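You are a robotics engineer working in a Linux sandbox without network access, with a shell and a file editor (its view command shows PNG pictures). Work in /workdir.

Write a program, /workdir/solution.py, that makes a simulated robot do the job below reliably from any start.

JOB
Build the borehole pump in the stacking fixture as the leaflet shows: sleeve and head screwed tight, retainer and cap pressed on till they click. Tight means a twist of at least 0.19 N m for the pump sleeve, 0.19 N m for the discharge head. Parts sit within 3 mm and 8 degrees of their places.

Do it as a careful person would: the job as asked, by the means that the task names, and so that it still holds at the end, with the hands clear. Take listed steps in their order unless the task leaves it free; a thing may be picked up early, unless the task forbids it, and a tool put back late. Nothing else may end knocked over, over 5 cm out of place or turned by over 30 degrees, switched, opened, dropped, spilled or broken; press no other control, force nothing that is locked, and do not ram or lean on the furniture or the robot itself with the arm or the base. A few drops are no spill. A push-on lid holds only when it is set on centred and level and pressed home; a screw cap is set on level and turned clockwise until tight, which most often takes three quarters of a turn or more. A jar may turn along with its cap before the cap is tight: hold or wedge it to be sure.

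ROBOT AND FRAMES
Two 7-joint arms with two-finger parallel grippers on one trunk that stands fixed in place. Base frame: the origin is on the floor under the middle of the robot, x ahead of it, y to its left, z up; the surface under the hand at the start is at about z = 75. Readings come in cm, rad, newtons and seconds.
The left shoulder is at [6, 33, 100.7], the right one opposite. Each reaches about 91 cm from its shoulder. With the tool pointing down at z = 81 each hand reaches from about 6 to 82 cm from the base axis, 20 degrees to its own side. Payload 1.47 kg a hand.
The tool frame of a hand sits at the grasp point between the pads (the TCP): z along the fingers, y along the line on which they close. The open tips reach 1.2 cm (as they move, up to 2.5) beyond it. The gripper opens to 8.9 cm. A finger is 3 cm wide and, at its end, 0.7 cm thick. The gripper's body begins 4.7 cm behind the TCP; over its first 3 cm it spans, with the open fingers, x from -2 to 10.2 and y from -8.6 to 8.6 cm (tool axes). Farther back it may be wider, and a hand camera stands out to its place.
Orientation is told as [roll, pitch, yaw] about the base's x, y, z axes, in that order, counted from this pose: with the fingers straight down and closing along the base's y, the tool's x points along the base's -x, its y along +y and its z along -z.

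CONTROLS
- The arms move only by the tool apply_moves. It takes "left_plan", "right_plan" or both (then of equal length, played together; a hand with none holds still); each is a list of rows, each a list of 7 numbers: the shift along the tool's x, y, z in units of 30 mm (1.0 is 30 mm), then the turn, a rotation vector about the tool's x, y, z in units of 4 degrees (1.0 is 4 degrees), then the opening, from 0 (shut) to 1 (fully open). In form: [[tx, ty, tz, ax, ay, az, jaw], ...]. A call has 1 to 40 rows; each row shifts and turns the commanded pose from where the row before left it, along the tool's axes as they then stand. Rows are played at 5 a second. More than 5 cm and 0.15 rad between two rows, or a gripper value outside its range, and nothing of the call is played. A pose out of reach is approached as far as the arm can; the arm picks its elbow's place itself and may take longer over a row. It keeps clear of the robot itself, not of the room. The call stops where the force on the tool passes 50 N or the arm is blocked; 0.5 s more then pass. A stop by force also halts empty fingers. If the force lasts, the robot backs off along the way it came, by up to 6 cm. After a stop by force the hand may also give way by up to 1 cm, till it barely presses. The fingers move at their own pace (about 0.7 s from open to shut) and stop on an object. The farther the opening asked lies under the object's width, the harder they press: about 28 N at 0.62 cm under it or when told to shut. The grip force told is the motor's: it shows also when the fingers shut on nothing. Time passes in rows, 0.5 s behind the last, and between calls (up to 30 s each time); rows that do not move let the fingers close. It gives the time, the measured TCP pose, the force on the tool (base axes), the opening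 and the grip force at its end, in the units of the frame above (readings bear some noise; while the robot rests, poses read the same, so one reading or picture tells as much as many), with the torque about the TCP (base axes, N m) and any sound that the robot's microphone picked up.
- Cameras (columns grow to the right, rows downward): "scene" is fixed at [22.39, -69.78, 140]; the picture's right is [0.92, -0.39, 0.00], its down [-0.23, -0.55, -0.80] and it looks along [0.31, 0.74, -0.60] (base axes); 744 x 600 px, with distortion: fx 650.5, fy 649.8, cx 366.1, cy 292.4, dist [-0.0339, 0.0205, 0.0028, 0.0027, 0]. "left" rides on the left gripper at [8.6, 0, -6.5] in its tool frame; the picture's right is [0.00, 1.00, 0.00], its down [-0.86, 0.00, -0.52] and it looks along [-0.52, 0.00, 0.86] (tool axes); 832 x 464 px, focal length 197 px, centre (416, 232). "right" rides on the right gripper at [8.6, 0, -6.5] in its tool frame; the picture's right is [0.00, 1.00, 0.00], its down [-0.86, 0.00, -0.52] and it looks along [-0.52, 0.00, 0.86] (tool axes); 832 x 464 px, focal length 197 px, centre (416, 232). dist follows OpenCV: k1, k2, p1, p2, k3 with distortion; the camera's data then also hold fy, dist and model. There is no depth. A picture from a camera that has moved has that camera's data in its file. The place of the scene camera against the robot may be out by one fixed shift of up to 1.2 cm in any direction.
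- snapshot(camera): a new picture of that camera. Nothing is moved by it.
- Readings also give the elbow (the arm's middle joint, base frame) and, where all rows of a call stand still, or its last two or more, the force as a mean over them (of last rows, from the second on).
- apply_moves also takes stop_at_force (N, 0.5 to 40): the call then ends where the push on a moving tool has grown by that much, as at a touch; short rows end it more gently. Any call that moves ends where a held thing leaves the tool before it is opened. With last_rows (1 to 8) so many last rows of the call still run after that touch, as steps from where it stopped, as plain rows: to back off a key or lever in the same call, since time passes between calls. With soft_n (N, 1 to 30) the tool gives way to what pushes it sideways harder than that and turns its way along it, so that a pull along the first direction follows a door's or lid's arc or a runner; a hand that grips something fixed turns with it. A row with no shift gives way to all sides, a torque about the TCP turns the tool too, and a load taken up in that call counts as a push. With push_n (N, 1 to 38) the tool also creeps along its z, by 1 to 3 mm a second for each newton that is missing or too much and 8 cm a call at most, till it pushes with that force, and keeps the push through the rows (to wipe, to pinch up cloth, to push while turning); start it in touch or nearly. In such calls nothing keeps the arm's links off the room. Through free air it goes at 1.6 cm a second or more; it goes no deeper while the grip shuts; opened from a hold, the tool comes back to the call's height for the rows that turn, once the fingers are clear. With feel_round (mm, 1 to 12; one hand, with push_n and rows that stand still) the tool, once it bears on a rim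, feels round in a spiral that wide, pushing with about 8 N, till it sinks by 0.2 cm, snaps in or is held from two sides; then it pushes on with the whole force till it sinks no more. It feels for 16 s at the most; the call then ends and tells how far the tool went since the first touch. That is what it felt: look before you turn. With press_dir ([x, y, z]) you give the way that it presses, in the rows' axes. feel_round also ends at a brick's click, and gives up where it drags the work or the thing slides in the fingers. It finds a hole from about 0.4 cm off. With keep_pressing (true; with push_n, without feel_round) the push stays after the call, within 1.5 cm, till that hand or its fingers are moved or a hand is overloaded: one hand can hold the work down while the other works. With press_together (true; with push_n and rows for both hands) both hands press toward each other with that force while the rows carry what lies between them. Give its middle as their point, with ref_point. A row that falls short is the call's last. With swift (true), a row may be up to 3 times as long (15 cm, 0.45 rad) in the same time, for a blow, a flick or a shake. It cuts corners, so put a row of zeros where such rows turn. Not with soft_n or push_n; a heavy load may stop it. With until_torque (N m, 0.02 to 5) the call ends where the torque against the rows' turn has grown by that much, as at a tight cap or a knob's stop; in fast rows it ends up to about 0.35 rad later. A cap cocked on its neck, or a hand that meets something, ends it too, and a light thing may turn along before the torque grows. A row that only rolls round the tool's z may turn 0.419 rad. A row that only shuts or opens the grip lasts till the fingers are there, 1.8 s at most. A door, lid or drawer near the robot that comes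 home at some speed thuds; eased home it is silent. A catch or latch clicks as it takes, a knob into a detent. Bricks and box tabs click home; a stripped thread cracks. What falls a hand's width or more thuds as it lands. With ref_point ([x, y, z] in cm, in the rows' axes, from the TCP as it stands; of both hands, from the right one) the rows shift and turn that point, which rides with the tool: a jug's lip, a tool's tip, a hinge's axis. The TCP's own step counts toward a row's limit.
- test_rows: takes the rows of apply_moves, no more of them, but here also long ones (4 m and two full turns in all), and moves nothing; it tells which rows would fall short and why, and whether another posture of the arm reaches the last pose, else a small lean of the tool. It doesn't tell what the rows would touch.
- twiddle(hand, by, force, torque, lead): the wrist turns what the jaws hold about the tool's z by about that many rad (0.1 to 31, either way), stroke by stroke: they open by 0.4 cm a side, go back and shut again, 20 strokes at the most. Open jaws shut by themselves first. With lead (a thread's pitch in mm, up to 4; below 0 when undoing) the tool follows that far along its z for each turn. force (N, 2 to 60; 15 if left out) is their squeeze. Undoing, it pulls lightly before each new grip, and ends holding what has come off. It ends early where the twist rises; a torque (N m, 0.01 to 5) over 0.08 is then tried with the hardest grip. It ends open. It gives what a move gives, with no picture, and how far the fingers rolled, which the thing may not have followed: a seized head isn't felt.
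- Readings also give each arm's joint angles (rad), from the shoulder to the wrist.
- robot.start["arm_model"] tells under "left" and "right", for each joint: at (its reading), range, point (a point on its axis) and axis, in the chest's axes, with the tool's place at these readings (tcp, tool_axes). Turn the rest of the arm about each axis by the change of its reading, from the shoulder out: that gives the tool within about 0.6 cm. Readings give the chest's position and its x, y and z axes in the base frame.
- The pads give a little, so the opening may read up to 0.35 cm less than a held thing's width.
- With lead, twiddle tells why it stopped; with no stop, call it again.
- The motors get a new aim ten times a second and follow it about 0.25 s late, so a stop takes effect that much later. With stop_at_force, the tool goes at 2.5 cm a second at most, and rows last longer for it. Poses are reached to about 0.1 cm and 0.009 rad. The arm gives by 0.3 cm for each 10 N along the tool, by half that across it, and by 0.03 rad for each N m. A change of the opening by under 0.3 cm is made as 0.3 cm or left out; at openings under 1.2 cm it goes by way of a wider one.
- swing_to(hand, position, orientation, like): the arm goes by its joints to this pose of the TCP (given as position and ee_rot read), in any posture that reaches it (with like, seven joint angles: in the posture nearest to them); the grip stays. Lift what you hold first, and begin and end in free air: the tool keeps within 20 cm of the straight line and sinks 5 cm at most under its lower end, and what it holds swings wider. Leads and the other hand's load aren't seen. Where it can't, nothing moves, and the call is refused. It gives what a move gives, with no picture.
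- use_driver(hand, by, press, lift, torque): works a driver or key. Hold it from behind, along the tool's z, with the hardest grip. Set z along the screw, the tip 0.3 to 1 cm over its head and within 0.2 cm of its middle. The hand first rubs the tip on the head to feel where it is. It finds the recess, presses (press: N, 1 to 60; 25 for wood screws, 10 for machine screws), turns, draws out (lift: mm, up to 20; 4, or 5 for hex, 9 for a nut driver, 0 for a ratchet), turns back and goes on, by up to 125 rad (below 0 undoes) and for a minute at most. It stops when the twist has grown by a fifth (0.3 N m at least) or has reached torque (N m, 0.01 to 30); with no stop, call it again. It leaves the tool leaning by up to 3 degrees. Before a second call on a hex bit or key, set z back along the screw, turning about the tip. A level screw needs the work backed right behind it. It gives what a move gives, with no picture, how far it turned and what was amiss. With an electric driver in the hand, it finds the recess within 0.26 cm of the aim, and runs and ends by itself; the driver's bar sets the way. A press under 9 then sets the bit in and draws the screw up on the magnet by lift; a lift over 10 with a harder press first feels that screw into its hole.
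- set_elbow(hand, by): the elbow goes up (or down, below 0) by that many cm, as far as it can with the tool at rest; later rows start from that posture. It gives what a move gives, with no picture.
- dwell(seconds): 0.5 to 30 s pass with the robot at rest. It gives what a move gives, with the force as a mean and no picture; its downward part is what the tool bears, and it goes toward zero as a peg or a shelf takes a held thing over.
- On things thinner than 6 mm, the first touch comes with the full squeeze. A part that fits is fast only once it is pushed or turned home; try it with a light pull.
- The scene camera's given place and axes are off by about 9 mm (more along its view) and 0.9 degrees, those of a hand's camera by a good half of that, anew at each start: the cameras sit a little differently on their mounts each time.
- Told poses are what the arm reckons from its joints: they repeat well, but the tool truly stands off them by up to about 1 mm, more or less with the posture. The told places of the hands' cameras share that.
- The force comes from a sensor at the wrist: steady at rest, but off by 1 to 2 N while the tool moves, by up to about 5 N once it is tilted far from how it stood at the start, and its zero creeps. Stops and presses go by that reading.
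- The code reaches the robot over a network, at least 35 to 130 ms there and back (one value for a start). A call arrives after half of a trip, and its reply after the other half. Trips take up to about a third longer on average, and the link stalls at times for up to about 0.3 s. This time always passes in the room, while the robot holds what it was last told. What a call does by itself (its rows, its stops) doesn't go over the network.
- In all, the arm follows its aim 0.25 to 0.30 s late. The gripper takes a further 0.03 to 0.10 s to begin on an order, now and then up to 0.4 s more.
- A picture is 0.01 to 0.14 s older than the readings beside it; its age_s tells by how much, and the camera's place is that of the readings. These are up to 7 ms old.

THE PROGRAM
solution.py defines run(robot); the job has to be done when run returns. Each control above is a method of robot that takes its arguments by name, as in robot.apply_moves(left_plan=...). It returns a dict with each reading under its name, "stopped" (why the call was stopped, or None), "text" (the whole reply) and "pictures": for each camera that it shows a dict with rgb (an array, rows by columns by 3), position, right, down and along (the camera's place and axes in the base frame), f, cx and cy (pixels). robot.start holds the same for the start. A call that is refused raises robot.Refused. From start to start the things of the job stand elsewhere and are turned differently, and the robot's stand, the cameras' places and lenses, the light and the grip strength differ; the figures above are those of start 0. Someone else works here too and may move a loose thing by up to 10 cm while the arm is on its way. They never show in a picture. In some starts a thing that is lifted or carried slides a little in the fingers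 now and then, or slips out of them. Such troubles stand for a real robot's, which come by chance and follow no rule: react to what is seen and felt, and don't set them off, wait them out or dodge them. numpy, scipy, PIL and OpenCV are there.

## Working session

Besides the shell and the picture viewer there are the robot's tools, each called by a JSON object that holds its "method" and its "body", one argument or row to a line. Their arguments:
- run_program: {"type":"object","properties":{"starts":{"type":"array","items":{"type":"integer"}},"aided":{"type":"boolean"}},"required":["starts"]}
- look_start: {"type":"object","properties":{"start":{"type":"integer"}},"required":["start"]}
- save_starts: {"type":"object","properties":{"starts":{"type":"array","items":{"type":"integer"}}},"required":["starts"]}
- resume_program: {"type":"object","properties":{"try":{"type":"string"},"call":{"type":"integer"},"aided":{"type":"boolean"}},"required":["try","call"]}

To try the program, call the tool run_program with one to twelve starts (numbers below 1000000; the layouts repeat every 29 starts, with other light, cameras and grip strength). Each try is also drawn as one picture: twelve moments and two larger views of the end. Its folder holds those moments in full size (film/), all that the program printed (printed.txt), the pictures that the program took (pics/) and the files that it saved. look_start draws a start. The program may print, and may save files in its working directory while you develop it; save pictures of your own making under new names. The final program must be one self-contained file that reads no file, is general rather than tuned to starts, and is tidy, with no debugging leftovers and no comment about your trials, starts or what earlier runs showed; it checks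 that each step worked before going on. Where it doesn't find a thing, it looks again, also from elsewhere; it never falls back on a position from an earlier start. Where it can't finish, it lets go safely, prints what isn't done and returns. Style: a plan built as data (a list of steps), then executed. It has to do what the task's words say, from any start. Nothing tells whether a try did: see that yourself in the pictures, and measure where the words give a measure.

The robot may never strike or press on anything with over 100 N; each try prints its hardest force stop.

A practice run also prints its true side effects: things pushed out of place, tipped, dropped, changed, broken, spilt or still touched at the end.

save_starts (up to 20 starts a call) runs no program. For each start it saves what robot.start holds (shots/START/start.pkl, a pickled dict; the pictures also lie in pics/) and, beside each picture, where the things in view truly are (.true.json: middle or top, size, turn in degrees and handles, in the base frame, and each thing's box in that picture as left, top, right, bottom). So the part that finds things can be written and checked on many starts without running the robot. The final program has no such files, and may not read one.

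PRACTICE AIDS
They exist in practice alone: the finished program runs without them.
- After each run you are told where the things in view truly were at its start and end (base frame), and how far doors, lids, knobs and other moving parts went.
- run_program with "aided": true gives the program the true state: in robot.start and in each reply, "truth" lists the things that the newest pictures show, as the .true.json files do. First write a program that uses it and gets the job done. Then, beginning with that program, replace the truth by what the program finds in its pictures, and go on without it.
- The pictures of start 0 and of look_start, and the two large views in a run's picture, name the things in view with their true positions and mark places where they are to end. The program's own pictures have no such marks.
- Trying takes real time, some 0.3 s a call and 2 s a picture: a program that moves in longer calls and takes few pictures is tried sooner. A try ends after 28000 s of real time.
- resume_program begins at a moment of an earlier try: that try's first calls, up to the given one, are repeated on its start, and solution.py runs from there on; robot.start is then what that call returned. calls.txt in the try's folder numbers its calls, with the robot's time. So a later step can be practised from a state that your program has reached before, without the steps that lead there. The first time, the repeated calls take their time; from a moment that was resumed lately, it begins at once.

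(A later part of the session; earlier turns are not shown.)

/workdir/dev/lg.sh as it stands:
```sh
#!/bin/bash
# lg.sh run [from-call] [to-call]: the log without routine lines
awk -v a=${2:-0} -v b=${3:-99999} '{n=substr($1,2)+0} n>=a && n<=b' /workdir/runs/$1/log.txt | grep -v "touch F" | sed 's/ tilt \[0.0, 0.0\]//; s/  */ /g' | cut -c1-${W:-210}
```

```bash
cd /workdir; cat src/c_survey.py src/d_fit.py src/d_shapes.py; cat dev/z_debug.py
```

```text
# ---------------------------------------------------------------- finding things on the bench

@dataclass
class Leaflet:
    """The leaning leaflet: the middle of its foot, and the heading along which it leans back."""
    foot: np.ndarray
    yaw: float

    def points(self, across, up):
        back, side = heading(self.yaw), heading(self.yaw + np.pi / 2)
        slant = back * np.sin(LEAFLET_LEAN) + UP * np.cos(LEAFLET_LEAN)
        return self.foot + np.multiply.outer(across, side) + np.multiply.outer(up, slant)

    def corners(self):
        half = LEAFLET_WIDTH / 2
        face = self.points(np.array([-half, half, -half, half]), np.array([0, 0, LEAFLET_SLANT, LEAFLET_SLANT]))
        return np.vstack([face, face[:2] + 19 * heading(self.yaw)])


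def find_leaflet(views):
    """Fits the white sheet's lower and side edges. Returns the leaflet and the share of them that was found."""
    half = LEAFLET_WIDTH / 2
    across, up = np.linspace(-half + 1, half - 1, 21), np.linspace(1, 22, 10)
    layers = [(v, v.colours["white"], v.free_mask(14)) for v in views]

    def score(poses, step):
        inner, outer = [], []
        for x, y, yaw in poses:
            sheet = Leaflet(np.array([x, y, BENCH_Z + 0.2]), yaw)
            for store, d in ((inner, step), (outer, -step)):
                store.append(np.vstack([sheet.points(across, np.full(21, d)),
                                        sheet.points(np.full(10, half - d), up),
                                        sheet.points(np.full(10, d - half), up)]))
        total, count = 0.0, 8.0
        for view, white, free in layers:
            a, b = view.project(np.array(inner)), view.project(np.array(outer))
            seen = view.sample(free, a) * view.sample(free, b)
            total = total + ((view.sample(white, a) - view.sample(white, b)) * seen).sum(1)
            count = count + seen.sum(1)
        return total / count

    def grid(centre, spans, steps):
        axes = [c + np.arange(-s, s + 1e-6, d) for c, s, d in zip(centre, spans, steps)]
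        return np.stack(np.meshgrid(*axes), -1).reshape(-1, 3)

    best = np.array([68.0, 0.0, 0.0])
    for spans, steps, step in (((26, 36, 0.3), (2, 3, 0.1), 2.0), ((2.4, 3.2, 0.1), (0.6, 0.8, 0.025), 0.9),
                               ((0.6, 0.8, 0.025), (0.2, 0.2, 0.008), 0.5)):
        poses = grid(best, spans, steps)
        scores = score(poses, step)
        best = poses[scores.argmax()]
    return Leaflet(np.array([best[0], best[1], BENCH_Z + 0.2]), best[2]), scores.max()


def ring(radius, z, count=12):
    return radius * heading(np.arange(count) * 2 * np.pi / count) + z * UP


def outline_pairs(low, high):
    """Pairs of points around a body of which at least one shows what lies beside it, from any side."""
    return np.stack([low, high], 1)


def round_pattern(inside, outside):
    """inside: (colour, radius, height) rings that show that colour; outside: (radius, height) of foot and top."""
    rings = [(colour, ring(r, z)) for colour, r, z in inside]
    return rings, outline_pairs(ring(*outside[0]), ring(*outside[1]))


def sleeve_pattern(yaw):
    along, side = heading(yaw), heading(yaw + np.pi / 2)
    grid = np.array([a * along + b * side for a in np.linspace(-6, 6, 7) for b in (-1.9, 0, 1.9)])
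    edge = np.array([a * along + b * side for a in np.linspace(-5, 5, 5) for b in (-3.6, 3.6)]
                    + [a * along + b * side for a in (-7.6, 7.6) for b in (-1, 0, 1)])
    return [("steel", grid + 2.7 * UP), ("white", grid[1::3] + 4.5 * UP)], outline_pairs(edge + UP, edge + 4.4 * UP)


def fixture_pattern():
    grid = box_corners(np.linspace(-4.7, 4.7, 6), np.linspace(-5.7, 5.7, 7), [1.0])
    edge = np.vstack([box_corners((-6.4, 6.4), np.linspace(-5, 5, 5), [0]),
                      box_corners(np.linspace(-4, 4, 5), (-7.4, 7.4), [0])])
    return [("grey", grid)], outline_pairs(edge, edge + UP)


PATTERNS = {
    "cap": round_pattern([("red", 0.6, 1.3), ("red", 1.7, 0.8)], [(2.8, 0), (2.8, 1.3)]),
    "retainer": round_pattern([("green", 1.1, 1.8), ("green", 1.45, 1.3)], [(2.2, 0.4), (2.4, 1.8)]),
    "bearing": round_pattern([("yellow", 2.2, 0.7), ("yellow", 2.2, 1.1), ("yellow", 0.7, 1.4)],
                             [(3.0, 0), (3.0, 1.3)]),
    "head": round_pattern([("yellow", 1.7, 5.0), ("yellow", 1.7, 4.0), ("yellow", 2.4, 2.8)], [(3.4, 1.5), (2.7, 5)]),
    "shaft": round_pattern([("wood", 1.4, 2.2), ("wood", 1.8, 1.0), ("wood", 2.6, 0.6)], [(4.6, 0), (4.6, 0.6)]),
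    "diffuser": round_pattern([("black", 1.3, 2.3), ("black", 2.0, 2.3), ("black", 2.0, 0.8)], [(3.0, 0), (3.0, 2.4)]),
    "housing": round_pattern([("white", 1.5, 5.6), ("white", 2.0, 5.6), ("steel", 2.4, 4.4), ("steel", 2.2, 2.4)],
                             [(3.4, 1.2), (3.4, 5.2)]),
    "sleeve": round_pattern([("steel", 2.2, z) for z in (2, 6, 10, 13)], [(3.3, 0), (3.5, 13)]),
    "impeller": round_pattern([("white", 1.6, 0.9), ("white", 1.35, 0.9), ("steel", 0.7, 2.0)], [(2.6, 0), (2.6, 1)]),
    "poppet": round_pattern([("white", 0.9, 0.9), ("white", 0.3, 2.2), ("white", 0.3, 3.4)], [(1.85, 0.8), (1.2, 3.7)]),
}
SURROUND = {"cap": "red", "retainer": "green", "bearing": "yellow", "head": "yellow", "shaft": "wood",
            "diffuser": "black"}


class Finder:
    """Matches the parts' patterns against some views, on a grid of places over the bench."""
    CELL = 0.4

    def __init__(self, views, low, high, screens=()):
        self.views, self.pad = views, int(9 / self.CELL)
        self.xs, self.ys = (np.arange(low[i] - 9, high[i] + 9, self.CELL) for i in (0, 1))
        self.plane = np.stack(np.meshgrid(self.xs, self.ys, [BENCH_Z], indexing="ij"), -1)[:, :, 0]
        self.free = [v.free_mask(4 if v.mount.any() else 14).copy() for v in views]
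        self.taken = [np.zeros_like(f) for f in self.free]
        for view, free in zip(views, self.free):
            for screen in list(screens) + view.screens:
                view.paint(free, screen, 0, 1)
        self.layers = {}

    def explain(self, *bodies):
        """Marks convex bodies as known, so that their pixels count for no other part."""
        for view, taken in zip(self.views, self.taken):
            for body in bodies:
                view.paint(taken, body, 1, 1)
        self.layers = {}

    def layer(self, index, colour, point):
        """What the view shows at this offset from each place of the grid."""
        key = (index, colour, round(point[2], 2))
        if key not in self.layers:
            view, free, taken = self.views[index], self.free[index], self.taken[index]
            if colour == "seen":
                image = free * (1 - 0.6 * taken)
            elif colour == "thing":
                image = free * (1 - taken) * (1 - view.colours["bench"]) * (1 - view.colours["black"])
            else:
                image = free * (1 - taken) * view.colours[colour]
            self.layers[key] = view.sample(image, view.project(self.plane + point[2] * UP))
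        i, j = self.pad + int(round(point[0] / self.CELL)), self.pad + int(round(point[1] / self.CELL))
        return self.layers[key][i:i + len(self.xs) - 2 * self.pad, j:j + len(self.ys) - 2 * self.pad]

    def scores(self, pattern, surround="thing"):
        rings, pairs = pattern
        total, weights = 0.0, 0.02
        for index, view in enumerate(self.views):
            shown = np.mean([np.mean([self.layer(index, c, p) for p in points], 0) for c, points in rings], 0)
            seen = np.mean([np.mean([self.layer(index, "seen", p) for p in points[::2]], 0) for _, points in rings], 0)
            beside = np.mean([np.minimum(self.layer(index, surround, a), self.layer(index, surround, b))
                              for a, b in pairs], 0)
            sight = self.plane[self.pad:-self.pad, self.pad:-self.pad] - view.camera()[0]
            steep = (sight[..., 2] ** 2 / (sight ** 2).sum(-1)) ** 1.5
            weight = steep * ramp(seen, 0.3, 1.0) ** 2
            total = total + weight * (shown / np.maximum(seen, 0.3) - beside)
            weights = weights + weight
        return total / weights

    def peaks(self, scores, count, apart=3.5):
        """The best places of a score map, as (position, score)."""
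        scores, found = ndimage.gaussian_filter(scores, 0.6), []
        places = self.plane[self.pad:-self.pad, self.pad:-self.pad]
        for _ in range(count):
            best = np.unravel_index(scores.argmax(), scores.shape)
            found.append((places[best].copy(), float(scores[best])))
            scores[np.linalg.norm(places - places[best], axis=-1) < apart] = -1
        return found

    def find(self, kind, count=1):
        """The best matches of a kind of part, as (place on the bench, score, heading if it lies or else None)."""
        pattern = fixture_pattern() if kind == "fixture" else PATTERNS[kind]
        surround = "grey" if kind == "fixture" else SURROUND.get(kind, "thing")
        found = [peak + (None,) for peak in self.peaks(self.scores(pattern, surround), count)]
        if kind == "sleeve":
            yaws = np.radians(np.arange(0, 180, 7.5))
            scores = np.array([self.scores(sleeve_pattern(yaw)) for yaw in yaws])
            for place, score in self.peaks(scores.max(0), count, 6.0):
                i, j = np.round((place - self.plane[self.pad, self.pad])[:2] / self.CELL).astype(int)
                found.append((place, score, yaws[scores[:, i, j].argmax()]))
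        return found

# ---------------------------------------------------------------- fitting edge models

@dataclass
class Shape:
    """A body about its z axis, with z = 0 at its foot."""
    rings: list                                    # solid rings: inner radius, outer radius, bottom, top
    circles: list = field(default_factory=list)    # edges: radius, height
    walls: list = field(default_factory=list)      # outlines of cylinders: radius, bottom, top
    lines: list = field(default_factory=list)      # straight edges: two ends
    boxes: list = field(default_factory=list)      # solid boxes: low corner, high corner

    def hides(self, points, eye):
        """Whether the body lies between each point and the eye."""
        ways = eye - points
        ways /= np.linalg.norm(ways, axis=1, keepdims=True)
        probes = points[:, None] + ways[:, None] * np.r_[0.12:1:0.12, 1:7:0.3, 7:14:0.7][:, None]
        radius, z = np.hypot(probes[..., 0], probes[..., 1]), probes[..., 2]
        hidden = np.zeros(radius.shape, bool)
        for inner, outer, bottom, top in self.rings:
            hidden |= (radius > inner + 0.04 * (inner > 0)) & (radius < outer - 0.04) & (z > bottom + 0.04) \
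                & (z < top - 0.04)
        for low, high in self.boxes:
            hidden |= np.all((probes > np.add(low, 0.04)) & (probes < np.subtract(high, 0.04)), -1)
        return hidden.any(1)

    def edges(self, eye):
        """Points and tangents of the edges that can be seen from the eye."""
        points, tangents, segments = [], [], list(self.lines)
        for radius, z in self.circles:
            angles = np.linspace(0, 2 * np.pi, 2 * int(radius * 14 + 4), endpoint=False) + np.arctan2(eye[1], eye[0])
            points.append(radius * heading(angles) + z * UP)
            tangents.append(heading(angles + np.pi / 2))
        for radius, bottom, top in self.walls:
            for side in (-1, 1):
                angle = np.arctan2(eye[1], eye[0]) + side * np.arccos(min(radius / np.hypot(*eye[:2]), 1))
                segments.append((radius * heading(angle) + bottom * UP, radius * heading(angle) + top * UP))
        for a, b in segments:
            way = np.subtract(b, a)
            count = int(np.linalg.norm(way) / 0.28) + 1
            points.append(a + np.outer((np.arange(count) + 1) / (count + 1), way))
            tangents.append(np.tile(way / np.linalg.norm(way), (count, 1)))
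        points, tangents = np.vstack(points), np.vstack(tangents)
        shown = ~self.hides(points, eye)
        return points[shown], tangents[shown]


def polygon(corners):
    return list(zip(corners, np.roll(corners, 1, 0)))


def hexagon(across_flats, z):
    """Edges of a hexagon with flats facing along x."""
    return polygon(across_flats / np.sqrt(3) * heading(np.radians(np.arange(30, 390, 60))) + z * UP)


def rectangle(x, y, z):
    return polygon(np.array([[x, y, z], [-x, y, z], [-x, -y, z], [x, -y, z]]))


class Sighting:
    """The edges of a body in one view: where the model puts them, and where the picture has them."""

    def __init__(self, view, body, blockers=(), reach=0):
        self.view = view
        eye = view.camera()[0]
        local, tangents = body.shape.edges(body.local(eye))
        points = body.pos + local @ body.rot.T
        pixels = view.project(points)
        along = view.project(points + 0.02 * tangents @ body.rot.T) - pixels
        lengths = np.linalg.norm(along, axis=1)
        keep = (view.sample(view.free_mask(2 if view.mount.any() else 12), pixels) > 0.99) & (lengths > 1e-3)
        for other in blockers:
            keep &= ~other.shape.hides(other.local(points), other.local(eye))
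        self.share = keep.sum() / max(len(keep), 1)
        self.local, pixels, along = local[keep], pixels[keep], along[keep] / lengths[keep, None]
        self.normals = np.stack([-along[:, 1], along[:, 0]], 1)
        self.found, self.weights = pixels, np.zeros(len(pixels))
        if len(pixels) > 5:
            self.trace(pixels + self.best_shift(pixels, reach) if reach else pixels, along)

    def strength(self, pixels):
        """The colour contrast across each edge point, from 0 to 1."""
        dx, dy = (self.view.sample(slope, pixels, (0, 0, 0)) for slope in self.view.slopes)
        across = np.linalg.norm(dx * self.normals[:, :1] + dy * self.normals[:, 1:], axis=-1)
        total = np.sqrt((dx ** 2 + dy ** 2).sum(-1)) + 1.5
        return across / (across + 6) * (across / total) ** 3

    def best_shift(self, pixels, reach):
        steps = np.arange(-reach, reach + 0.1)
        shifts = np.stack(np.meshgrid(steps, steps), -1).reshape(-1, 2)
        scores = self.strength(pixels + shifts[:, None]).mean(1)
        return shifts[(scores * (1 - 0.06 * (shifts ** 2).sum(1) / reach ** 2)).argmax()]

    def trace(self, pixels, along):
        offsets = np.arange(-2.5, 2.51, 0.25)
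        line = pixels + offsets[:, None, None] * self.normals
        contrast = 0
        for side in (-0.8, 0, 0.8):
            dx, dy = (self.view.sample(slope, line + side * along, (0, 0, 0)) for slope in self.view.slopes)
            contrast = contrast + dx * self.normals[:, :1] + dy * self.normals[:, 1:]
        contrast = ndimage.gaussian_filter1d(np.linalg.norm(contrast / 3, axis=-1), 1.6, axis=0, mode="nearest")
        is_peak = (contrast[1:-1] >= contrast[:-2]) & (contrast[1:-1] > contrast[2:])
        best = (is_peak * contrast[1:-1] * np.exp(-offsets[1:-1, None] ** 2 / 4)).argmax(0)
        index = np.arange(len(pixels))
        before, peak, after = contrast[best, index], contrast[best + 1, index], contrast[best + 2, index]
        fine = np.clip((after - before) / np.maximum(4 * peak - 2 * before - 2 * after, 1e-6), -0.5, 0.5)
        self.found = pixels + (offsets[best + 1] + 0.25 * fine)[:, None] * self.normals
        self.weights = is_peak[best, index] * ramp(peak, 1.5, 9)

    def misses(self, body, mount=None):
        pixels = self.view.project(body.pos + self.local @ body.rot.T, mount)
        return ((pixels - self.found) * self.normals).sum(1)

    def support(self, body):
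        """The share of the visible edges that the picture bears out."""
        if len(self.local) <= 5:
            return 0.0
        return float(np.mean((np.abs(self.misses(body)) < 1.0) * ramp(self.weights, 0, 0.4)))


def robust(misses, weights):
    return np.sign(misses) * np.sqrt(weights * np.log1p((misses / 0.5) ** 2)) * 0.5


def fit(body, views, spreads, reach=6, blockers=(), axes=np.eye(3), pivot=None):
    """Moves a body onto its edges in the views.

    spreads: how far it is expected to be off, as shifts along and turns about the given axes; 0 where it is fixed.
    Returns the moved body and the share of its edges that the pictures bear out.
    """
    spreads = np.asarray(spreads, float)
    basis = np.kron(np.eye(2), axes) * spreads
    if pivot is not None:
        basis[:3] += np.cross(basis[3:].T, body.pos - pivot).T
    basis = basis[:, spreads > 0]
    amounts, moved = np.zeros(basis.shape[1]), body
    for search in (reach, 0, 0):
        sightings = [Sighting(view, moved, blockers, search) for view in views]

        def residuals(x):
            trial = body.moved(basis @ x)
            if search:
                return np.concatenate([s.misses(trial) * np.sqrt(s.weights) * 0.5 for s in sightings] + [0.5 * x])
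            return np.concatenate([robust(s.misses(trial), s.weights) for s in sightings] + [0.7 * x])

        amounts = optimize.least_squares(residuals, amounts, diff_step=None, max_nfev=20).x
        moved = body.moved(basis @ amounts)
    counts = [len(s.local) + 1e-6 for s in sightings]
    return moved, float(np.average([s.support(moved) for s in sightings], weights=counts))


def calibrate(mount, fixture, views):
    """Finds the error of a hand camera's mount, and the fixture's place as that arm reckons it."""
    spreads = np.array([0.5, 0.5, 0.5, 0.01, 0.01, 0.01])
    free = np.eye(6)[:, [0, 1, 5]]
    state, moved = np.r_[mount, 0, 0, 0], fixture
    for search in (16, 8, 3, 0, 0):
        sightings = [Sighting(view, moved, (), search) for view in views]

        def residuals(x):
            trial = fixture.moved(free @ x[6:])
            misses = [s.misses(trial, x[:6]) * (0.25 if search else 1) for s in sightings]
            return np.concatenate([robust(m, s.weights) for m, s in zip(misses, sightings)] + [x[:6] / spreads])

        state = optimize.least_squares(residuals, state, x_scale=np.r_[spreads, 1, 1, 0.05], max_nfev=30).x
        mount[:], moved = state[:6], fixture.moved(free @ state[6:])
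    return moved, min(s.support(moved) for s in sightings)


SHAPES = {
    "fixture": Shape([(2.6, 3.8, 1, 2.2)], [(3.78, 2.17), (3.8, 1.0)], [(3.8, 1, 2.2)],
                     rectangle(5.5, 6.5, 1.0) + rectangle(5.5, 6.5, 0.0) + hexagon(4.48, 2.2),
                     [((-5.5, -6.5, 0), (5.5, 6.5, 1))]),
    "housing": Shape([(0, 2.8, 1.2, 3.0), (1.0, 2.8, 3.0, 4.5), (1.0, 2.45, 4.4, 5.45), (1.1, 2.28, 5.3, 5.6)],
                     [(2.8, 1.21), (2.81, 4.5), (2.28, 5.59), (1.09, 5.59)], [(2.79, 1.2, 4.5)]),
    "housing foot": Shape([(0, 1.95, 0, 1.2), (0, 2.8, 1.2, 4.5)],
                          lines=hexagon(4.0, 0.0) + [(a, a + 1.2 * UP) for a, _ in hexagon(4.0, 0.0)]),
    "impeller": Shape([(0, 2, 0.05, 0.2), (1.2, 2, 0.85, 1), (0.6, 0.8, 0, 2.36)],
                      [(2.02, 0.08), (2.02, 0.98), (1.19, 1.02), (0.8, 2.35)], [(0.81, 1, 2.3)]),
    "diffuser": Shape([(2.15, 2.39, 0.03, 2.38), (0.85, 2.39, 1.8, 2.0)],
                      [(2.38, 0.04), (2.39, 2.36), (0.83, 2.0)], [(2.38, 0, 2.4)]),
    "bearing": Shape([(2.05, 2.4, 0.03, 1.16), (0.43, 0.9, 0, 1.6)],
                     [(2.41, 0.05), (2.41, 1.14), (2.04, 1.22), (0.91, 1.6), (0.42, 1.61)], [(2.41, 0, 1.2)]),
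    "poppet": Shape([(0, 1.1, 0.03, 0.55), (0, 1.38, 0.55, 0.95), (0, 0.6, 0.1, 3.57)],
                    [(1.39, 0.95), (1.39, 0.55), (1.11, 0.05), (0.5, 3.66)], [(0.61, 1.0, 3.5)]),
    "retainer": Shape([(0.65, 1.4, 0.03, 0.65), (0.65, 1.8, 0.62, 1.78)],
                      [(1.81, 0.63), (1.8, 1.75), (0.63, 1.81), (1.41, 0.05)], [(1.8, 0.6, 1.75)]),
    "head": Shape([(1.5, 2.4, 0.12, 1.6), (1.0, 2.78, 1.55, 2.78), (1.45, 2.0, 2.7, 4.97)],
                  [(2.77, 1.55), (2.8, 2.77), (2.0, 4.97), (1.45, 4.96), (2.42, 0.14)],
                  [(1.99, 2.8, 4.95), (2.79, 1.6, 2.75)]),
    "block": Shape([(0.95, 1.9, 0, 2.4), (0, 3.0, 0, 0.6)]),
    "cap": Shape([(0, 2.15, 0.05, 1.28)], [(2.17, 0.06), (2.16, 1.27)], [(2.17, 0.05, 1.25)]),
    "sleeve": Shape([(2.5, 2.7, 0, 13.4)], [(2.7, 0), (2.7, 13.4), (2.5, 13.4)], [(2.7, 0, 13.4)]),
    "shaft": Shape([(0, 0.9, 0, 2.5), (0, 0.55, 0, 12.2), (0, 0.4, 0, 13.68)], [(0.9, 2.5), (0.9, 0.05), (0.38, 13.68)],
                   [(0.58, 2.7, 12.0), (0.4, 12.3, 13.6), (0.9, 0.1, 2.4)]),
}


def bore_angle(body, views):
    """The heading of a flat of an impeller's hexagonal bore."""
    angles = np.arange(72) * np.pi / 36
    points = body.pos + (np.linspace(0.52, 0.68, 5)[:, None, None] * heading(angles) + 2.4 * UP) @ body.rot.T
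    wave = sum((v.sample(v.rgb, v.project(points)).sum((0, 2)) * np.exp(6j * angles)).sum() for v in views)
    return np.angle(wave) / 6


def foot_angle(body, views):
    """The heading of a flat of the housing's hexagonal foot, and how clearly it stands out."""
    angles = np.radians(np.arange(0, 60, 1.5))
    scores = np.zeros(len(angles))
    for view in views:
        for i, angle in enumerate(angles):
            trial = Part("housing foot", body.pos, body.rot @ turn(angle * UP))
            sighting = Sighting(view, trial)
            scores[i] += sighting.strength(view.project(trial.pos + sighting.local @ trial.rot.T)).sum()
    scores = ndimage.gaussian_filter1d(scores, 1.0, mode="wrap")
    return angles[scores.argmax()], scores.max() / max(np.median(scores), 1e-6)



# ================================================================ development only
import pickle as _pickle, time as _time, traceback as _traceback
_LOG = []
_REPLIES = []
_NOW = [0, 0.0]


def _r(v, n=2):
    return np.round(np.asarray(v, float), n).tolist()


def _log(*a):
    _LOG.append("[%d %.0fs] " % tuple(_NOW) + " ".join(str(x) for x in a))


class _Robot:
    def __init__(self, robot):
        self._robot, self.start, self.Refused = robot, robot.start, robot.Refused
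        self._keep("start", {}, robot.start)

    def _keep(self, name, kw, reply):
        r = dict(reply)
        r["pictures"] = {c: {k: v for k, v in p.items() if k != "rgb"} for c, p in (reply.get("pictures") or {}).items()}
        _REPLIES.append((name, kw, r))

    def __getattr__(self, name):
        def call(**kw):
            _NOW[0] += 1
            try:
                reply = getattr(self._robot, name)(**kw)
            except self.Refused as e:
                _log("REFUSED", name, e)
                _REPLIES.append((name, kw, str(e)))
                raise
            _NOW[1] = reply.get("time_s", _NOW[1])
            self._keep(name, kw, reply)
            extra = [l for l in reply["text"].split("\n") if l and not l.startswith(("left_", "right_", "chest", "time_s", "truth")) and "joints allow" not in l]
            extra = [l.split("; the commanded")[0].replace("the force on the tool changed by as much as was asked", "touch") for l in extra]
            if name != "snapshot" and (reply.get("stopped") or extra):
                h = kw.get("hand") or ("left" if "left_plan" in kw else "right")
                _log("  <%s>" % name, " | ".join(extra)[:330], "F", reply.get(h + "_force"), "T", reply.get(h + "_torque"))
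            return reply
        return call


def _trace(owner, name, show):
    inner = getattr(owner, name) if not isinstance(owner, dict) else owner[name]

    def wrapped(*a, **k):
        out = inner(*a, **k)
        try:
            text = show(out, *a, **k)
            if text:
                _log(text)
        except Exception as e:
            _log("trace error", name, repr(e))
        return out
    if isinstance(owner, dict):
        owner[name] = wrapped
    else:
        setattr(owner, name, wrapped)


def _tilt(rot):
    return _r(np.degrees(rot[:2, 2]), 1)


_trace(globals(), "fit", lambda o, b, v, s, reach=6, *a, **k: not _QUIET and "    fit %s r%s sup %.2f at %s d %s tilt %s" % (
    b.kind, reach, o[1], _r(o[0].pos), _r(o[0].pos - b.pos), _tilt(o[0].rot)))
_trace(globals(), "calibrate", lambda o, m, f, v: "calib n%d %s fixture %s yaw %.3f sup %.2f" % (
    len(v), _r(m, 3), _r(o[0].pos), rotvec_of(o[0].rot)[2], o[1]))
_trace(globals(), "foot_angle", lambda o, *a: "    foot_angle %.1f clarity %.2f" % (np.degrees(o[0]), o[1]))
_trace(globals(), "bore_angle", lambda o, *a: "    bore_angle %s" % (o,))
_trace(Bench, "search", lambda o, s, v, kinds, *a, **k: "search %s -> %s" % (
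    kinds if len(kinds) < 5 else len(kinds), [(p.kind, _r(p.middle[:2], 1)) for p in s.loose if p.kind in kinds]))
_trace(Job, "choose", lambda o, *a: "choose " + ("None" if o is None else "%s %s %s spin %.0f lean %.2f" % (
    o[0].name, o[1].kind, _r(o[1].pos, 1), np.degrees(o[2]), o[3])))
_trace(Job, "close", lambda o, s, h, p: "  closed gap %.2f joints %s" % (h.gap, _r(h.joints, 1)))
_trace(Job, "sight_target", lambda o, s, h, *a: "  mouth-axis %s joints %s" % (_r(o - s.axis[h]), _r(h.joints, 1)))
_trace(Job, "lower", lambda o, s, h, *a: "  lowered to %.2f off axis %s F %s gap %.2f" % (
    o, _r((h.held().pos - s.axis[h])[:2]), _r(h.force, 1), h.gap))
_trace(Job, "build", lambda o, s, step: "BUILT %s at %s" % (step.kind, _r(s.bench.built[-1].pos - s.axis[s.active])))
_QUIET = []
_search = Bench.search


def _quiet_search(*a, **k):
    _QUIET.append(1)
    try:
        return _search(*a, **k)
    finally:
        _QUIET.pop()


Bench.search = _quiet_search
_run, _print = run, print


def print(*a):
    _log("PRINT", *a)
    _print(*a)


def run(robot):
    t0 = _time.process_time()
    try:
        _run(_Robot(robot))
    except Exception:
        _log(_traceback.format_exc())
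        _print(_traceback.format_exc()[-600:])
    _log("cpu %.0f s" % (_time.process_time() - t0))
    open("log.txt", "w").write("\n".join(_LOG) + "\n")
    _pickle.dump(_REPLIES, open("replies.pkl", "wb"))
```

```bash
cd /workdir; dev/lg.sh 010_start0 | grep -v "fit .* r[0-9]* sup" | head -150
```

```text
[7 22s] calib n3 [-0.295, 0.044, 0.542, -0.004, 0.003, 0.003] fixture [52.97, 9.99, 75.0] yaw -0.001 sup 0.76
[13 35s] calib n3 [-0.256, 0.059, -0.594, 0.001, 0.0, 0.003] fixture [53.03, 10.03, 75.0] yaw 0.004 sup 0.72
[13 35s] search 16 -> [('cap', [51.0, -24.4]), ('retainer', [50.3, -12.6]), ('shaft', [56.1, 29.0]), ('sleeve', [74.0, -23.0]), ('head', [41.7, -20.2]), ('poppet', [57.4, -8.5]), ('impeller', [48.6, 42.1]), ('d
[19 56s] calib n5 [-0.29, 0.086, -0.773, 0.0, -0.0, 0.003] fixture [53.06, 10.1, 75.0] yaw -0.001 sup 0.78
[26 76s] calib n5 [-0.378, 0.053, 0.489, -0.005, 0.001, 0.005] fixture [52.99, 10.04, 75.0] yaw -0.001 sup 0.88
[26 76s] choose left housing [46.4, 23.5, 75.0] spin 165 lean 0.00
[28 81s] foot_angle 19.5 clarity 1.82
[34 90s] closed gap 5.61 joints [-0.1, 0.2, 0.3, 2.4, -0.1, 0.6, 0.0]
[37 93s] mouth-axis [0.0, 0.02, 2.15] joints [-0.0, 0.3, 0.5, 2.1, -0.2, 0.8, -0.0]
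[40 100s] lowered to 1.06 off axis [-0.04, -0.01] F [0.7, 0.4, -3.0] gap 5.61
[43 103s] BUILT housing at [-0.01, -0.05, 1.05]
[43 103s] choose left shaft [56.2, 29.0, 75.6] spin 180 lean 0.00
[49 112s] closed gap 0.99 joints [-0.2, 0.2, 0.3, 2.0, -0.1, 0.9, 0.1]
[52 116s] mouth-axis [0.08, -0.03, 6.55] joints [0.0, 0.1, 0.5, 2.0, -0.1, 1.1, -0.0]
[57 126s] lowered to 3.47 off axis [-0.01, -0.02] F [-0.2, 1.0, -0.8] gap 0.81
[60 129s] BUILT shaft at [-0.06, -0.01, 3.6]
[60 129s] choose left impeller [48.6, 42.1, 75.0] spin 150 lean -0.52
[65 138s] search ['impeller'] -> [('impeller', [35.3, 27.2]), ('impeller', [38.3, 39.9]), ('impeller', [34.5, 18.3]), ('impeller', [43.2, 47.1])]
[67 140s] PRINT the impeller has been moved
[67 140s] choose left impeller [43.2, 47.1, 75.0] spin 165 lean -0.52
[72 146s] bore_angle -0.03852424953809946
[73 148s] closed gap 1.56 joints [-0.1, 0.0, -0.3, 2.7, 1.5, 0.3, -2.1]
[76 153s] mouth-axis [0.32, 0.1, 17.8] joints [0.1, -0.1, 0.1, 2.2, 0.6, 0.8, -1.4]
[82 169s] lowered to 6.59 off axis [0.08, -0.06] F [0.6, 0.6, 0.4] gap 1.56
[85 173s] BUILT impeller at [0.09, -0.06, 6.4]
[85 173s] choose left diffuser [39.2, 8.6, 75.0] spin 105 lean -0.52
[87 176s] search ['diffuser'] -> [('diffuser', [61.4, 3.9]), ('diffuser', [32.1, -23.6]), ('diffuser', [40.5, -1.7])]
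[87 176s] PRINT the diffuser is not where it was seen
[87 176s] choose right diffuser [40.5, -1.7, 75.0] spin 180 lean -0.52
[94 192s] closed gap 4.80 joints [-1.1, -0.5, 2.0, 2.6, 0.0, 0.0, 1.0]
[97 198s] mouth-axis [0.0, 0.0, 17.8] joints [-0.1, 0.5, 0.8, 1.6, 0.2, 1.0, -1.3]
[102 213s] lowered to 6.72 off axis [0.11, -0.1] F [0.3, 0.8, 1.2] gap 4.80
[105 216s] BUILT diffuser at [0.13, -0.2, 6.3]
[105 216s] choose left impeller [38.3, 39.9, 75.0] spin 135 lean -0.52
[111 230s] bore_angle -0.1947423130598803
[112 231s] closed gap 1.59 joints [0.1, -0.1, -0.5, 2.8, 1.1, 0.5, -2.2]
[115 236s] mouth-axis [-0.18, -0.03, 17.8] joints [-0.9, -0.7, 1.4, 2.2, 0.4, 0.8, 0.8]
[120 250s] lowered to 8.82 off axis [0.08, 0.0] F [0.4, 0.3, 0.3] gap 1.59
[123 254s] BUILT impeller at [0.04, -0.01, 8.8]
[123 254s] choose right diffuser [32.1, -23.6, 75.0] spin 120 lean -0.52
[130 269s] closed gap 4.80 joints [-0.6, -0.7, 1.5, 2.9, 0.4, 0.5, 1.5]
[132 275s] <apply_moves> heard: thud | stopped in row 20 (right hand): the held thing left the tool F [-0.2, 0.2, 1.3] T [-0.09, 0.0, -0.01]
[132 275s] PRINT the diffuser slipped out of the fingers
[135 279s] search ['diffuser'] -> [('diffuser', [61.4, 3.9]), ('diffuser', [50.3, -4.1])]
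[135 279s] choose right diffuser [50.3, -4.1, 75.0] spin 255 lean -0.52
[141 289s] closed gap 4.80 joints [0.1, 0.4, 0.4, 2.3, 1.0, 0.3, -1.7]
[144 294s] mouth-axis [0.03, 0.34, 17.8] joints [0.6, 0.2, 0.3, 2.0, -0.6, 0.6, 1.0]
[149 307s] lowered to 9.59 off axis [-0.02, 0.08] F [0.0, 0.4, 1.2] gap 4.80
[153 312s] lowered to 9.60 off axis [0.14, -0.04] F [0.7, 0.3, 0.6] gap 4.80
[158 317s] lowered to 9.62 off axis [0.05, 0.11] F [-0.1, 0.8, 0.3] gap 4.80
[163 323s] lowered to 9.62 off axis [-0.01, 0.12] F [0.9, 0.6, 1.0] gap 4.80
[168 329s] lowered to 9.63 off axis [-0.08, -0.02] F [0.4, 0.8, 1.4] gap 4.80
[173 335s] lowered to 9.61 off axis [0.06, -0.07] F [0.6, 0.3, 0.6] gap 4.80
[178 341s] lowered to 9.62 off axis [0.11, -0.06] F [0.5, 0.1, 1.3] gap 4.80
[182 346s] lowered to 9.60 off axis [0.29, 0.04] F [0.3, 0.3, 1.2] gap 4.80
[187 352s] lowered to 9.61 off axis [0.15, 0.23] F [0.4, 0.3, 1.5] gap 4.80
[192 358s] lowered to 9.59 off axis [0.08, 0.22] F [0.2, 0.8, 0.8] gap 4.80
[197 365s] lowered to 9.61 off axis [-0.08, 0.22] F [0.5, 0.6, 0.5] gap 4.80
[201 370s] lowered to 9.62 off axis [-0.15, 0.08] F [0.5, 0.9, 1.0] gap 4.80
[204 374s] lowered to 9.62 off axis [-0.12, -0.16] F [0.5, 0.4, 1.0] gap 4.80
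[209 380s] lowered to 9.61 off axis [0.08, -0.08] F [0.6, 0.6, 1.4] gap 4.80
[213 385s] lowered to 9.63 off axis [0.24, -0.12] F [0.6, 0.4, 1.6] gap 4.80
[218 390s] lowered to 9.60 off axis [0.43, 0.08] F [0.7, 0.7, 1.5] gap 4.80
[223 397s] lowered to 9.58 off axis [0.28, 0.22] F [0.8, 0.2, 1.2] gap 4.80
[227 402s] lowered to 9.60 off axis [0.17, 0.37] F [0.9, 0.6, 1.5] gap 4.80
[232 408s] lowered to 9.62 off axis [-0.03, 0.36] F [0.9, 0.6, 1.2] gap 4.80
[237 414s] lowered to 9.61 off axis [-0.15, 0.22] F [0.8, 0.6, 1.2] gap 4.80
[242 420s] lowered to 9.59 off axis [-0.38, -0.0] F [0.6, 0.4, 1.1] gap 4.80
[247 426s] lowered to 9.58 off axis [-0.27, -0.16] F [0.5, 0.5, 1.6] gap 4.80
[251 431s] lowered to 9.61 off axis [-0.01, -0.24] F [0.8, 0.7, 1.4] gap 4.80
[256 437s] lowered to 9.62 off axis [0.13, -0.3] F [1.0, 0.3, 1.3] gap 4.80
[260 442s] lowered to 9.60 off axis [0.33, -0.13] F [0.8, 0.5, 0.9] gap 4.80
[262 446s] PRINT the diffuser does not go down to its seat
[264 447s] mouth-axis [0.28, 0.23, 17.8] joints [0.6, 0.2, 0.2, 2.0, -0.6, 0.6, 1.0]
[269 459s] lowered to 10.98 off axis [0.15, 0.15] F [0.8, -0.1, 1.4] gap 4.80
[273 464s] lowered to 10.99 off axis [0.38, 0.2] F [0.6, 0.1, 1.4] gap 4.80
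[277 468s] lowered to 10.99 off axis [0.32, 0.23] F [0.9, 0.1, 1.4] gap 4.80
[282 473s] lowered to 10.99 off axis [0.18, 0.31] F [0.6, 0.2, 1.2] gap 4.80
[287 479s] lowered to 10.99 off axis [0.08, 0.17] F [0.6, 0.0, 1.7] gap 4.80
[292 484s] lowered to 10.99 off axis [0.17, 0.15] F [0.6, -0.1, 1.5] gap 4.80
[297 489s] lowered to 10.99 off axis [0.3, 0.12] F [0.8, -0.2, 1.4] gap 4.80
[301 494s] lowered to 10.97 off axis [0.47, 0.18] F [0.7, -0.2, 1.6] gap 4.80
[306 499s] lowered to 10.97 off axis [0.4, 0.28] F [0.8, 0.0, 1.2] gap 4.80
[311 505s] lowered to 10.98 off axis [0.2, 0.44] F [0.7, 0.1, 1.3] gap 4.80
[316 510s] lowered to 11.00 off axis [0.07, 0.38] F [0.6, -0.2, 1.3] gap 4.80
[321 516s] lowered to 10.95 off axis [0.1, 0.24] F [0.7, -0.1, 1.2] gap 4.80
[326 521s] lowered to 10.95 off axis [0.12, 0.1] F [1.0, -0.1, 1.2] gap 4.80
[330 525s] lowered to 10.96 off axis [0.23, 0.03] F [0.5, -0.5, 1.7] gap 4.80
[335 532s] lowered to 9.56 off axis [0.13, -0.16] F [0.8, -0.2, 1.3] gap 4.80
[340 537s] lowered to 9.55 off axis [0.25, -0.15] F [0.6, 0.3, 1.1] gap 4.80
[345 544s] lowered to 9.57 off axis [0.23, 0.0] F [0.9, -0.1, 2.1] gap 4.80
[350 550s] lowered to 9.59 off axis [0.15, -0.02] F [0.9, -0.7, 1.4] gap 4.80
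[355 556s] lowered to 9.56 off axis [0.02, -0.15] F [0.7, -0.5, 1.3] gap 4.80
[360 562s] lowered to 9.57 off axis [0.17, -0.2] F [0.6, -0.8, 1.2] gap 4.80
[364 567s] lowered to 9.57 off axis [0.21, -0.17] F [1.0, -0.1, 1.3] gap 4.80
[369 573s] lowered to 9.57 off axis [0.34, -0.15] F [0.7, -0.5, 1.8] gap 4.80
[374 579s] lowered to 9.56 off axis [0.3, 0.01] F [1.2, -0.3, 1.2] gap 4.80
[378 585s] lowered to 9.57 off axis [0.11, 0.1] F [0.4, -0.5, 1.0] gap 4.80
[382 590s] lowered to 9.58 off axis [0.04, 0.03] F [1.1, -0.4, 1.2] gap 4.80
[387 596s] lowered to 9.56 off axis [-0.09, -0.14] F [1.2, -0.6, 0.9] gap 4.80
[392 602s] lowered to 9.58 off axis [0.12, -0.23] F [0.9, 0.0, 1.4] gap 4.80
[397 609s] lowered to 9.57 off axis [0.21, -0.3] F [0.6, -0.5, 1.2] gap 4.80
[402 615s] lowered to 9.57 off axis [0.35, -0.29] F [0.9, -0.2, 1.5] gap 4.80
[407 621s] lowered to 9.57 off axis [0.53, -0.11] F [0.5, -0.2, 0.8] gap 4.80
[412 628s] lowered to 9.57 off axis [0.48, 0.11] F [0.8, -0.3, 1.1] gap 4.80
[417 634s] lowered to 9.58 off axis [0.33, 0.19] F [0.9, -0.2, 0.8] gap 4.80
[421 639s] lowered to 9.56 off axis [0.06, 0.22] F [1.1, -0.6, 1.1] gap 4.80
[426 645s] lowered to 9.56 off axis [-0.2, 0.11] F [0.5, -0.5, 1.1] gap 4.80
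[431 652s] lowered to 9.55 off axis [-0.2, -0.08] F [0.8, -0.6, 1.1] gap 4.80
[435 657s] lowered to 9.55 off axis [-0.08, -0.3] F [0.8, -0.4, 1.3] gap 4.80
[440 663s] lowered to 9.56 off axis [0.05, -0.44] F [1.0, -0.2, 0.9] gap 4.80
[445 669s] lowered to 9.54 off axis [0.29, -0.36] F [0.9, -0.4, 1.1] gap 4.80
[449 674s] lowered to 9.57 off axis [0.47, -0.3] F [1.1, -0.3, 1.5] gap 4.80
[451 678s] PRINT the diffuser does not go down to its seat
[453 680s] mouth-axis [0.14, -0.09, 17.8] joints [0.6, 0.2, 0.2, 2.0, -0.6, 0.6, 1.0]
[458 692s] lowered to 11.01 off axis [0.14, 0.03] F [1.0, 0.1, 1.2] gap 4.80
[463 697s] lowered to 11.01 off axis [0.34, -0.07] F [1.1, -0.4, 1.0] gap 4.80
[467 702s] lowered to 11.02 off axis [0.24, 0.01] F [1.0, -0.2, 1.1] gap 4.80
[472 707s] lowered to 11.01 off axis [0.13, 0.09] F [0.8, -0.4, 1.3] gap 4.80
[477 712s] lowered to 11.02 off axis [0.05, -0.02] F [1.3, -0.2, 1.5] gap 4.80
[481 717s] lowered to 11.02 off axis [0.14, -0.14] F [1.5, 0.3, 2.0] gap 4.80
[486 722s] lowered to 10.94 off axis [0.24, -0.09] F [1.2, -0.6, 0.3] gap 4.80
[491 729s] lowered to 9.64 off axis [0.21, 0.04] F [0.9, 0.0, 1.4] gap 4.80
[496 734s] lowered to 9.59 off axis [0.28, 0.06] F [0.7, 0.0, 1.3] gap 4.80
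[500 739s] lowered to 9.59 off axis [0.26, 0.17] F [0.8, -0.5, 1.0] gap 4.80
[505 745s] lowered to 9.61 off axis [0.13, 0.12] F [0.7, -0.1, 0.8] gap 4.80
[510 751s] lowered to 9.62 off axis [0.09, 0.08] F [0.9, -0.3, 0.9] gap 4.80
[515 757s] lowered to 9.61 off axis [0.17, -0.06] F [0.9, -0.6, 1.2] gap 4.80
[520 764s] lowered to 9.61 off axis [0.23, -0.03] F [0.6, -0.4, 1.8] gap 4.80
[525 770s] lowered to 9.62 off axis [0.42, 0.06] F [1.0, -0.4, 1.3] gap 4.80
[530 776s] lowered to 9.62 off axis [0.34, 0.11] F [0.7, -0.2, 1.4] gap 4.80
[535 782s] lowered to 9.61 off axis [0.18, 0.22] F [1.1, -0.1, 1.0] gap 4.80
[540 788s] lowered to 9.60 off axis [0.03, 0.27] F [1.0, -0.3, 1.3] gap 4.80
[545 793s] lowered to 9.66 off axis [-0.03, -0.01] F [1.0, 0.1, 1.0] gap 4.80
[550 799s] lowered to 9.62 off axis [0.13, -0.11] F [1.0, -0.4, 1.6] gap 4.80
[555 805s] lowered to 9.63 off axis [0.24, -0.1] F [1.1, -0.7, 1.5] gap 4.80
[559 810s] lowered to 9.60 off axis [0.34, -0.12] F [1.0, -0.6, 1.2] gap 4.80
[564 816s] lowered to 9.62 off axis [0.59, 0.05] F [0.9, -0.6, 1.7] gap 4.80
[569 822s] lowered to 9.60 off axis [0.51, 0.23] F [1.4, -0.2, 1.3] gap 4.80
[574 828s] lowered to 9.60 off axis [0.35, 0.37] F [1.1, 0.0, 1.2] gap 4.80
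[579 834s] lowered to 9.61 off axis [0.15, 0.35] F [1.4, -0.3, 1.1] gap 4.80
[584 840s] lowered to 9.61 off axis [-0.0, 0.2] F [1.3, -0.7, 0.9] gap 4.80
[588 845s] lowered to 9.62 off axis [-0.1, 0.01] F [1.3, -0.5, 2.0] gap 4.80
[592 850s] lowered to 9.62 off axis [0.02, -0.14] F [1.3, -0.4, 2.1] gap 4.80
[597 856s] lowered to 9.63 off axis [0.12, -0.3] F [1.2, -0.5, 1.9] gap 4.80
[602 862s] lowered to 9.61 off axis [0.33, -0.34] F [1.4, -0.3, 1.4] gap 4.80
[606 867s] lowered to 9.62 off axis [0.45, -0.13] F [1.3, -0.3, 1.8] gap 4.80
[608 871s] PRINT the diffuser does not go down to its seat
[610 872s] mouth-axis [0.0, 0.0, 17.8] joints [0.7, 0.2, 0.2, 2.0, -0.6, 0.6, 1.0]
[614 884s] lowered to 11.05 off axis [0.1, 0.05] F [1.8, -0.2, 1.0] gap 4.80
```

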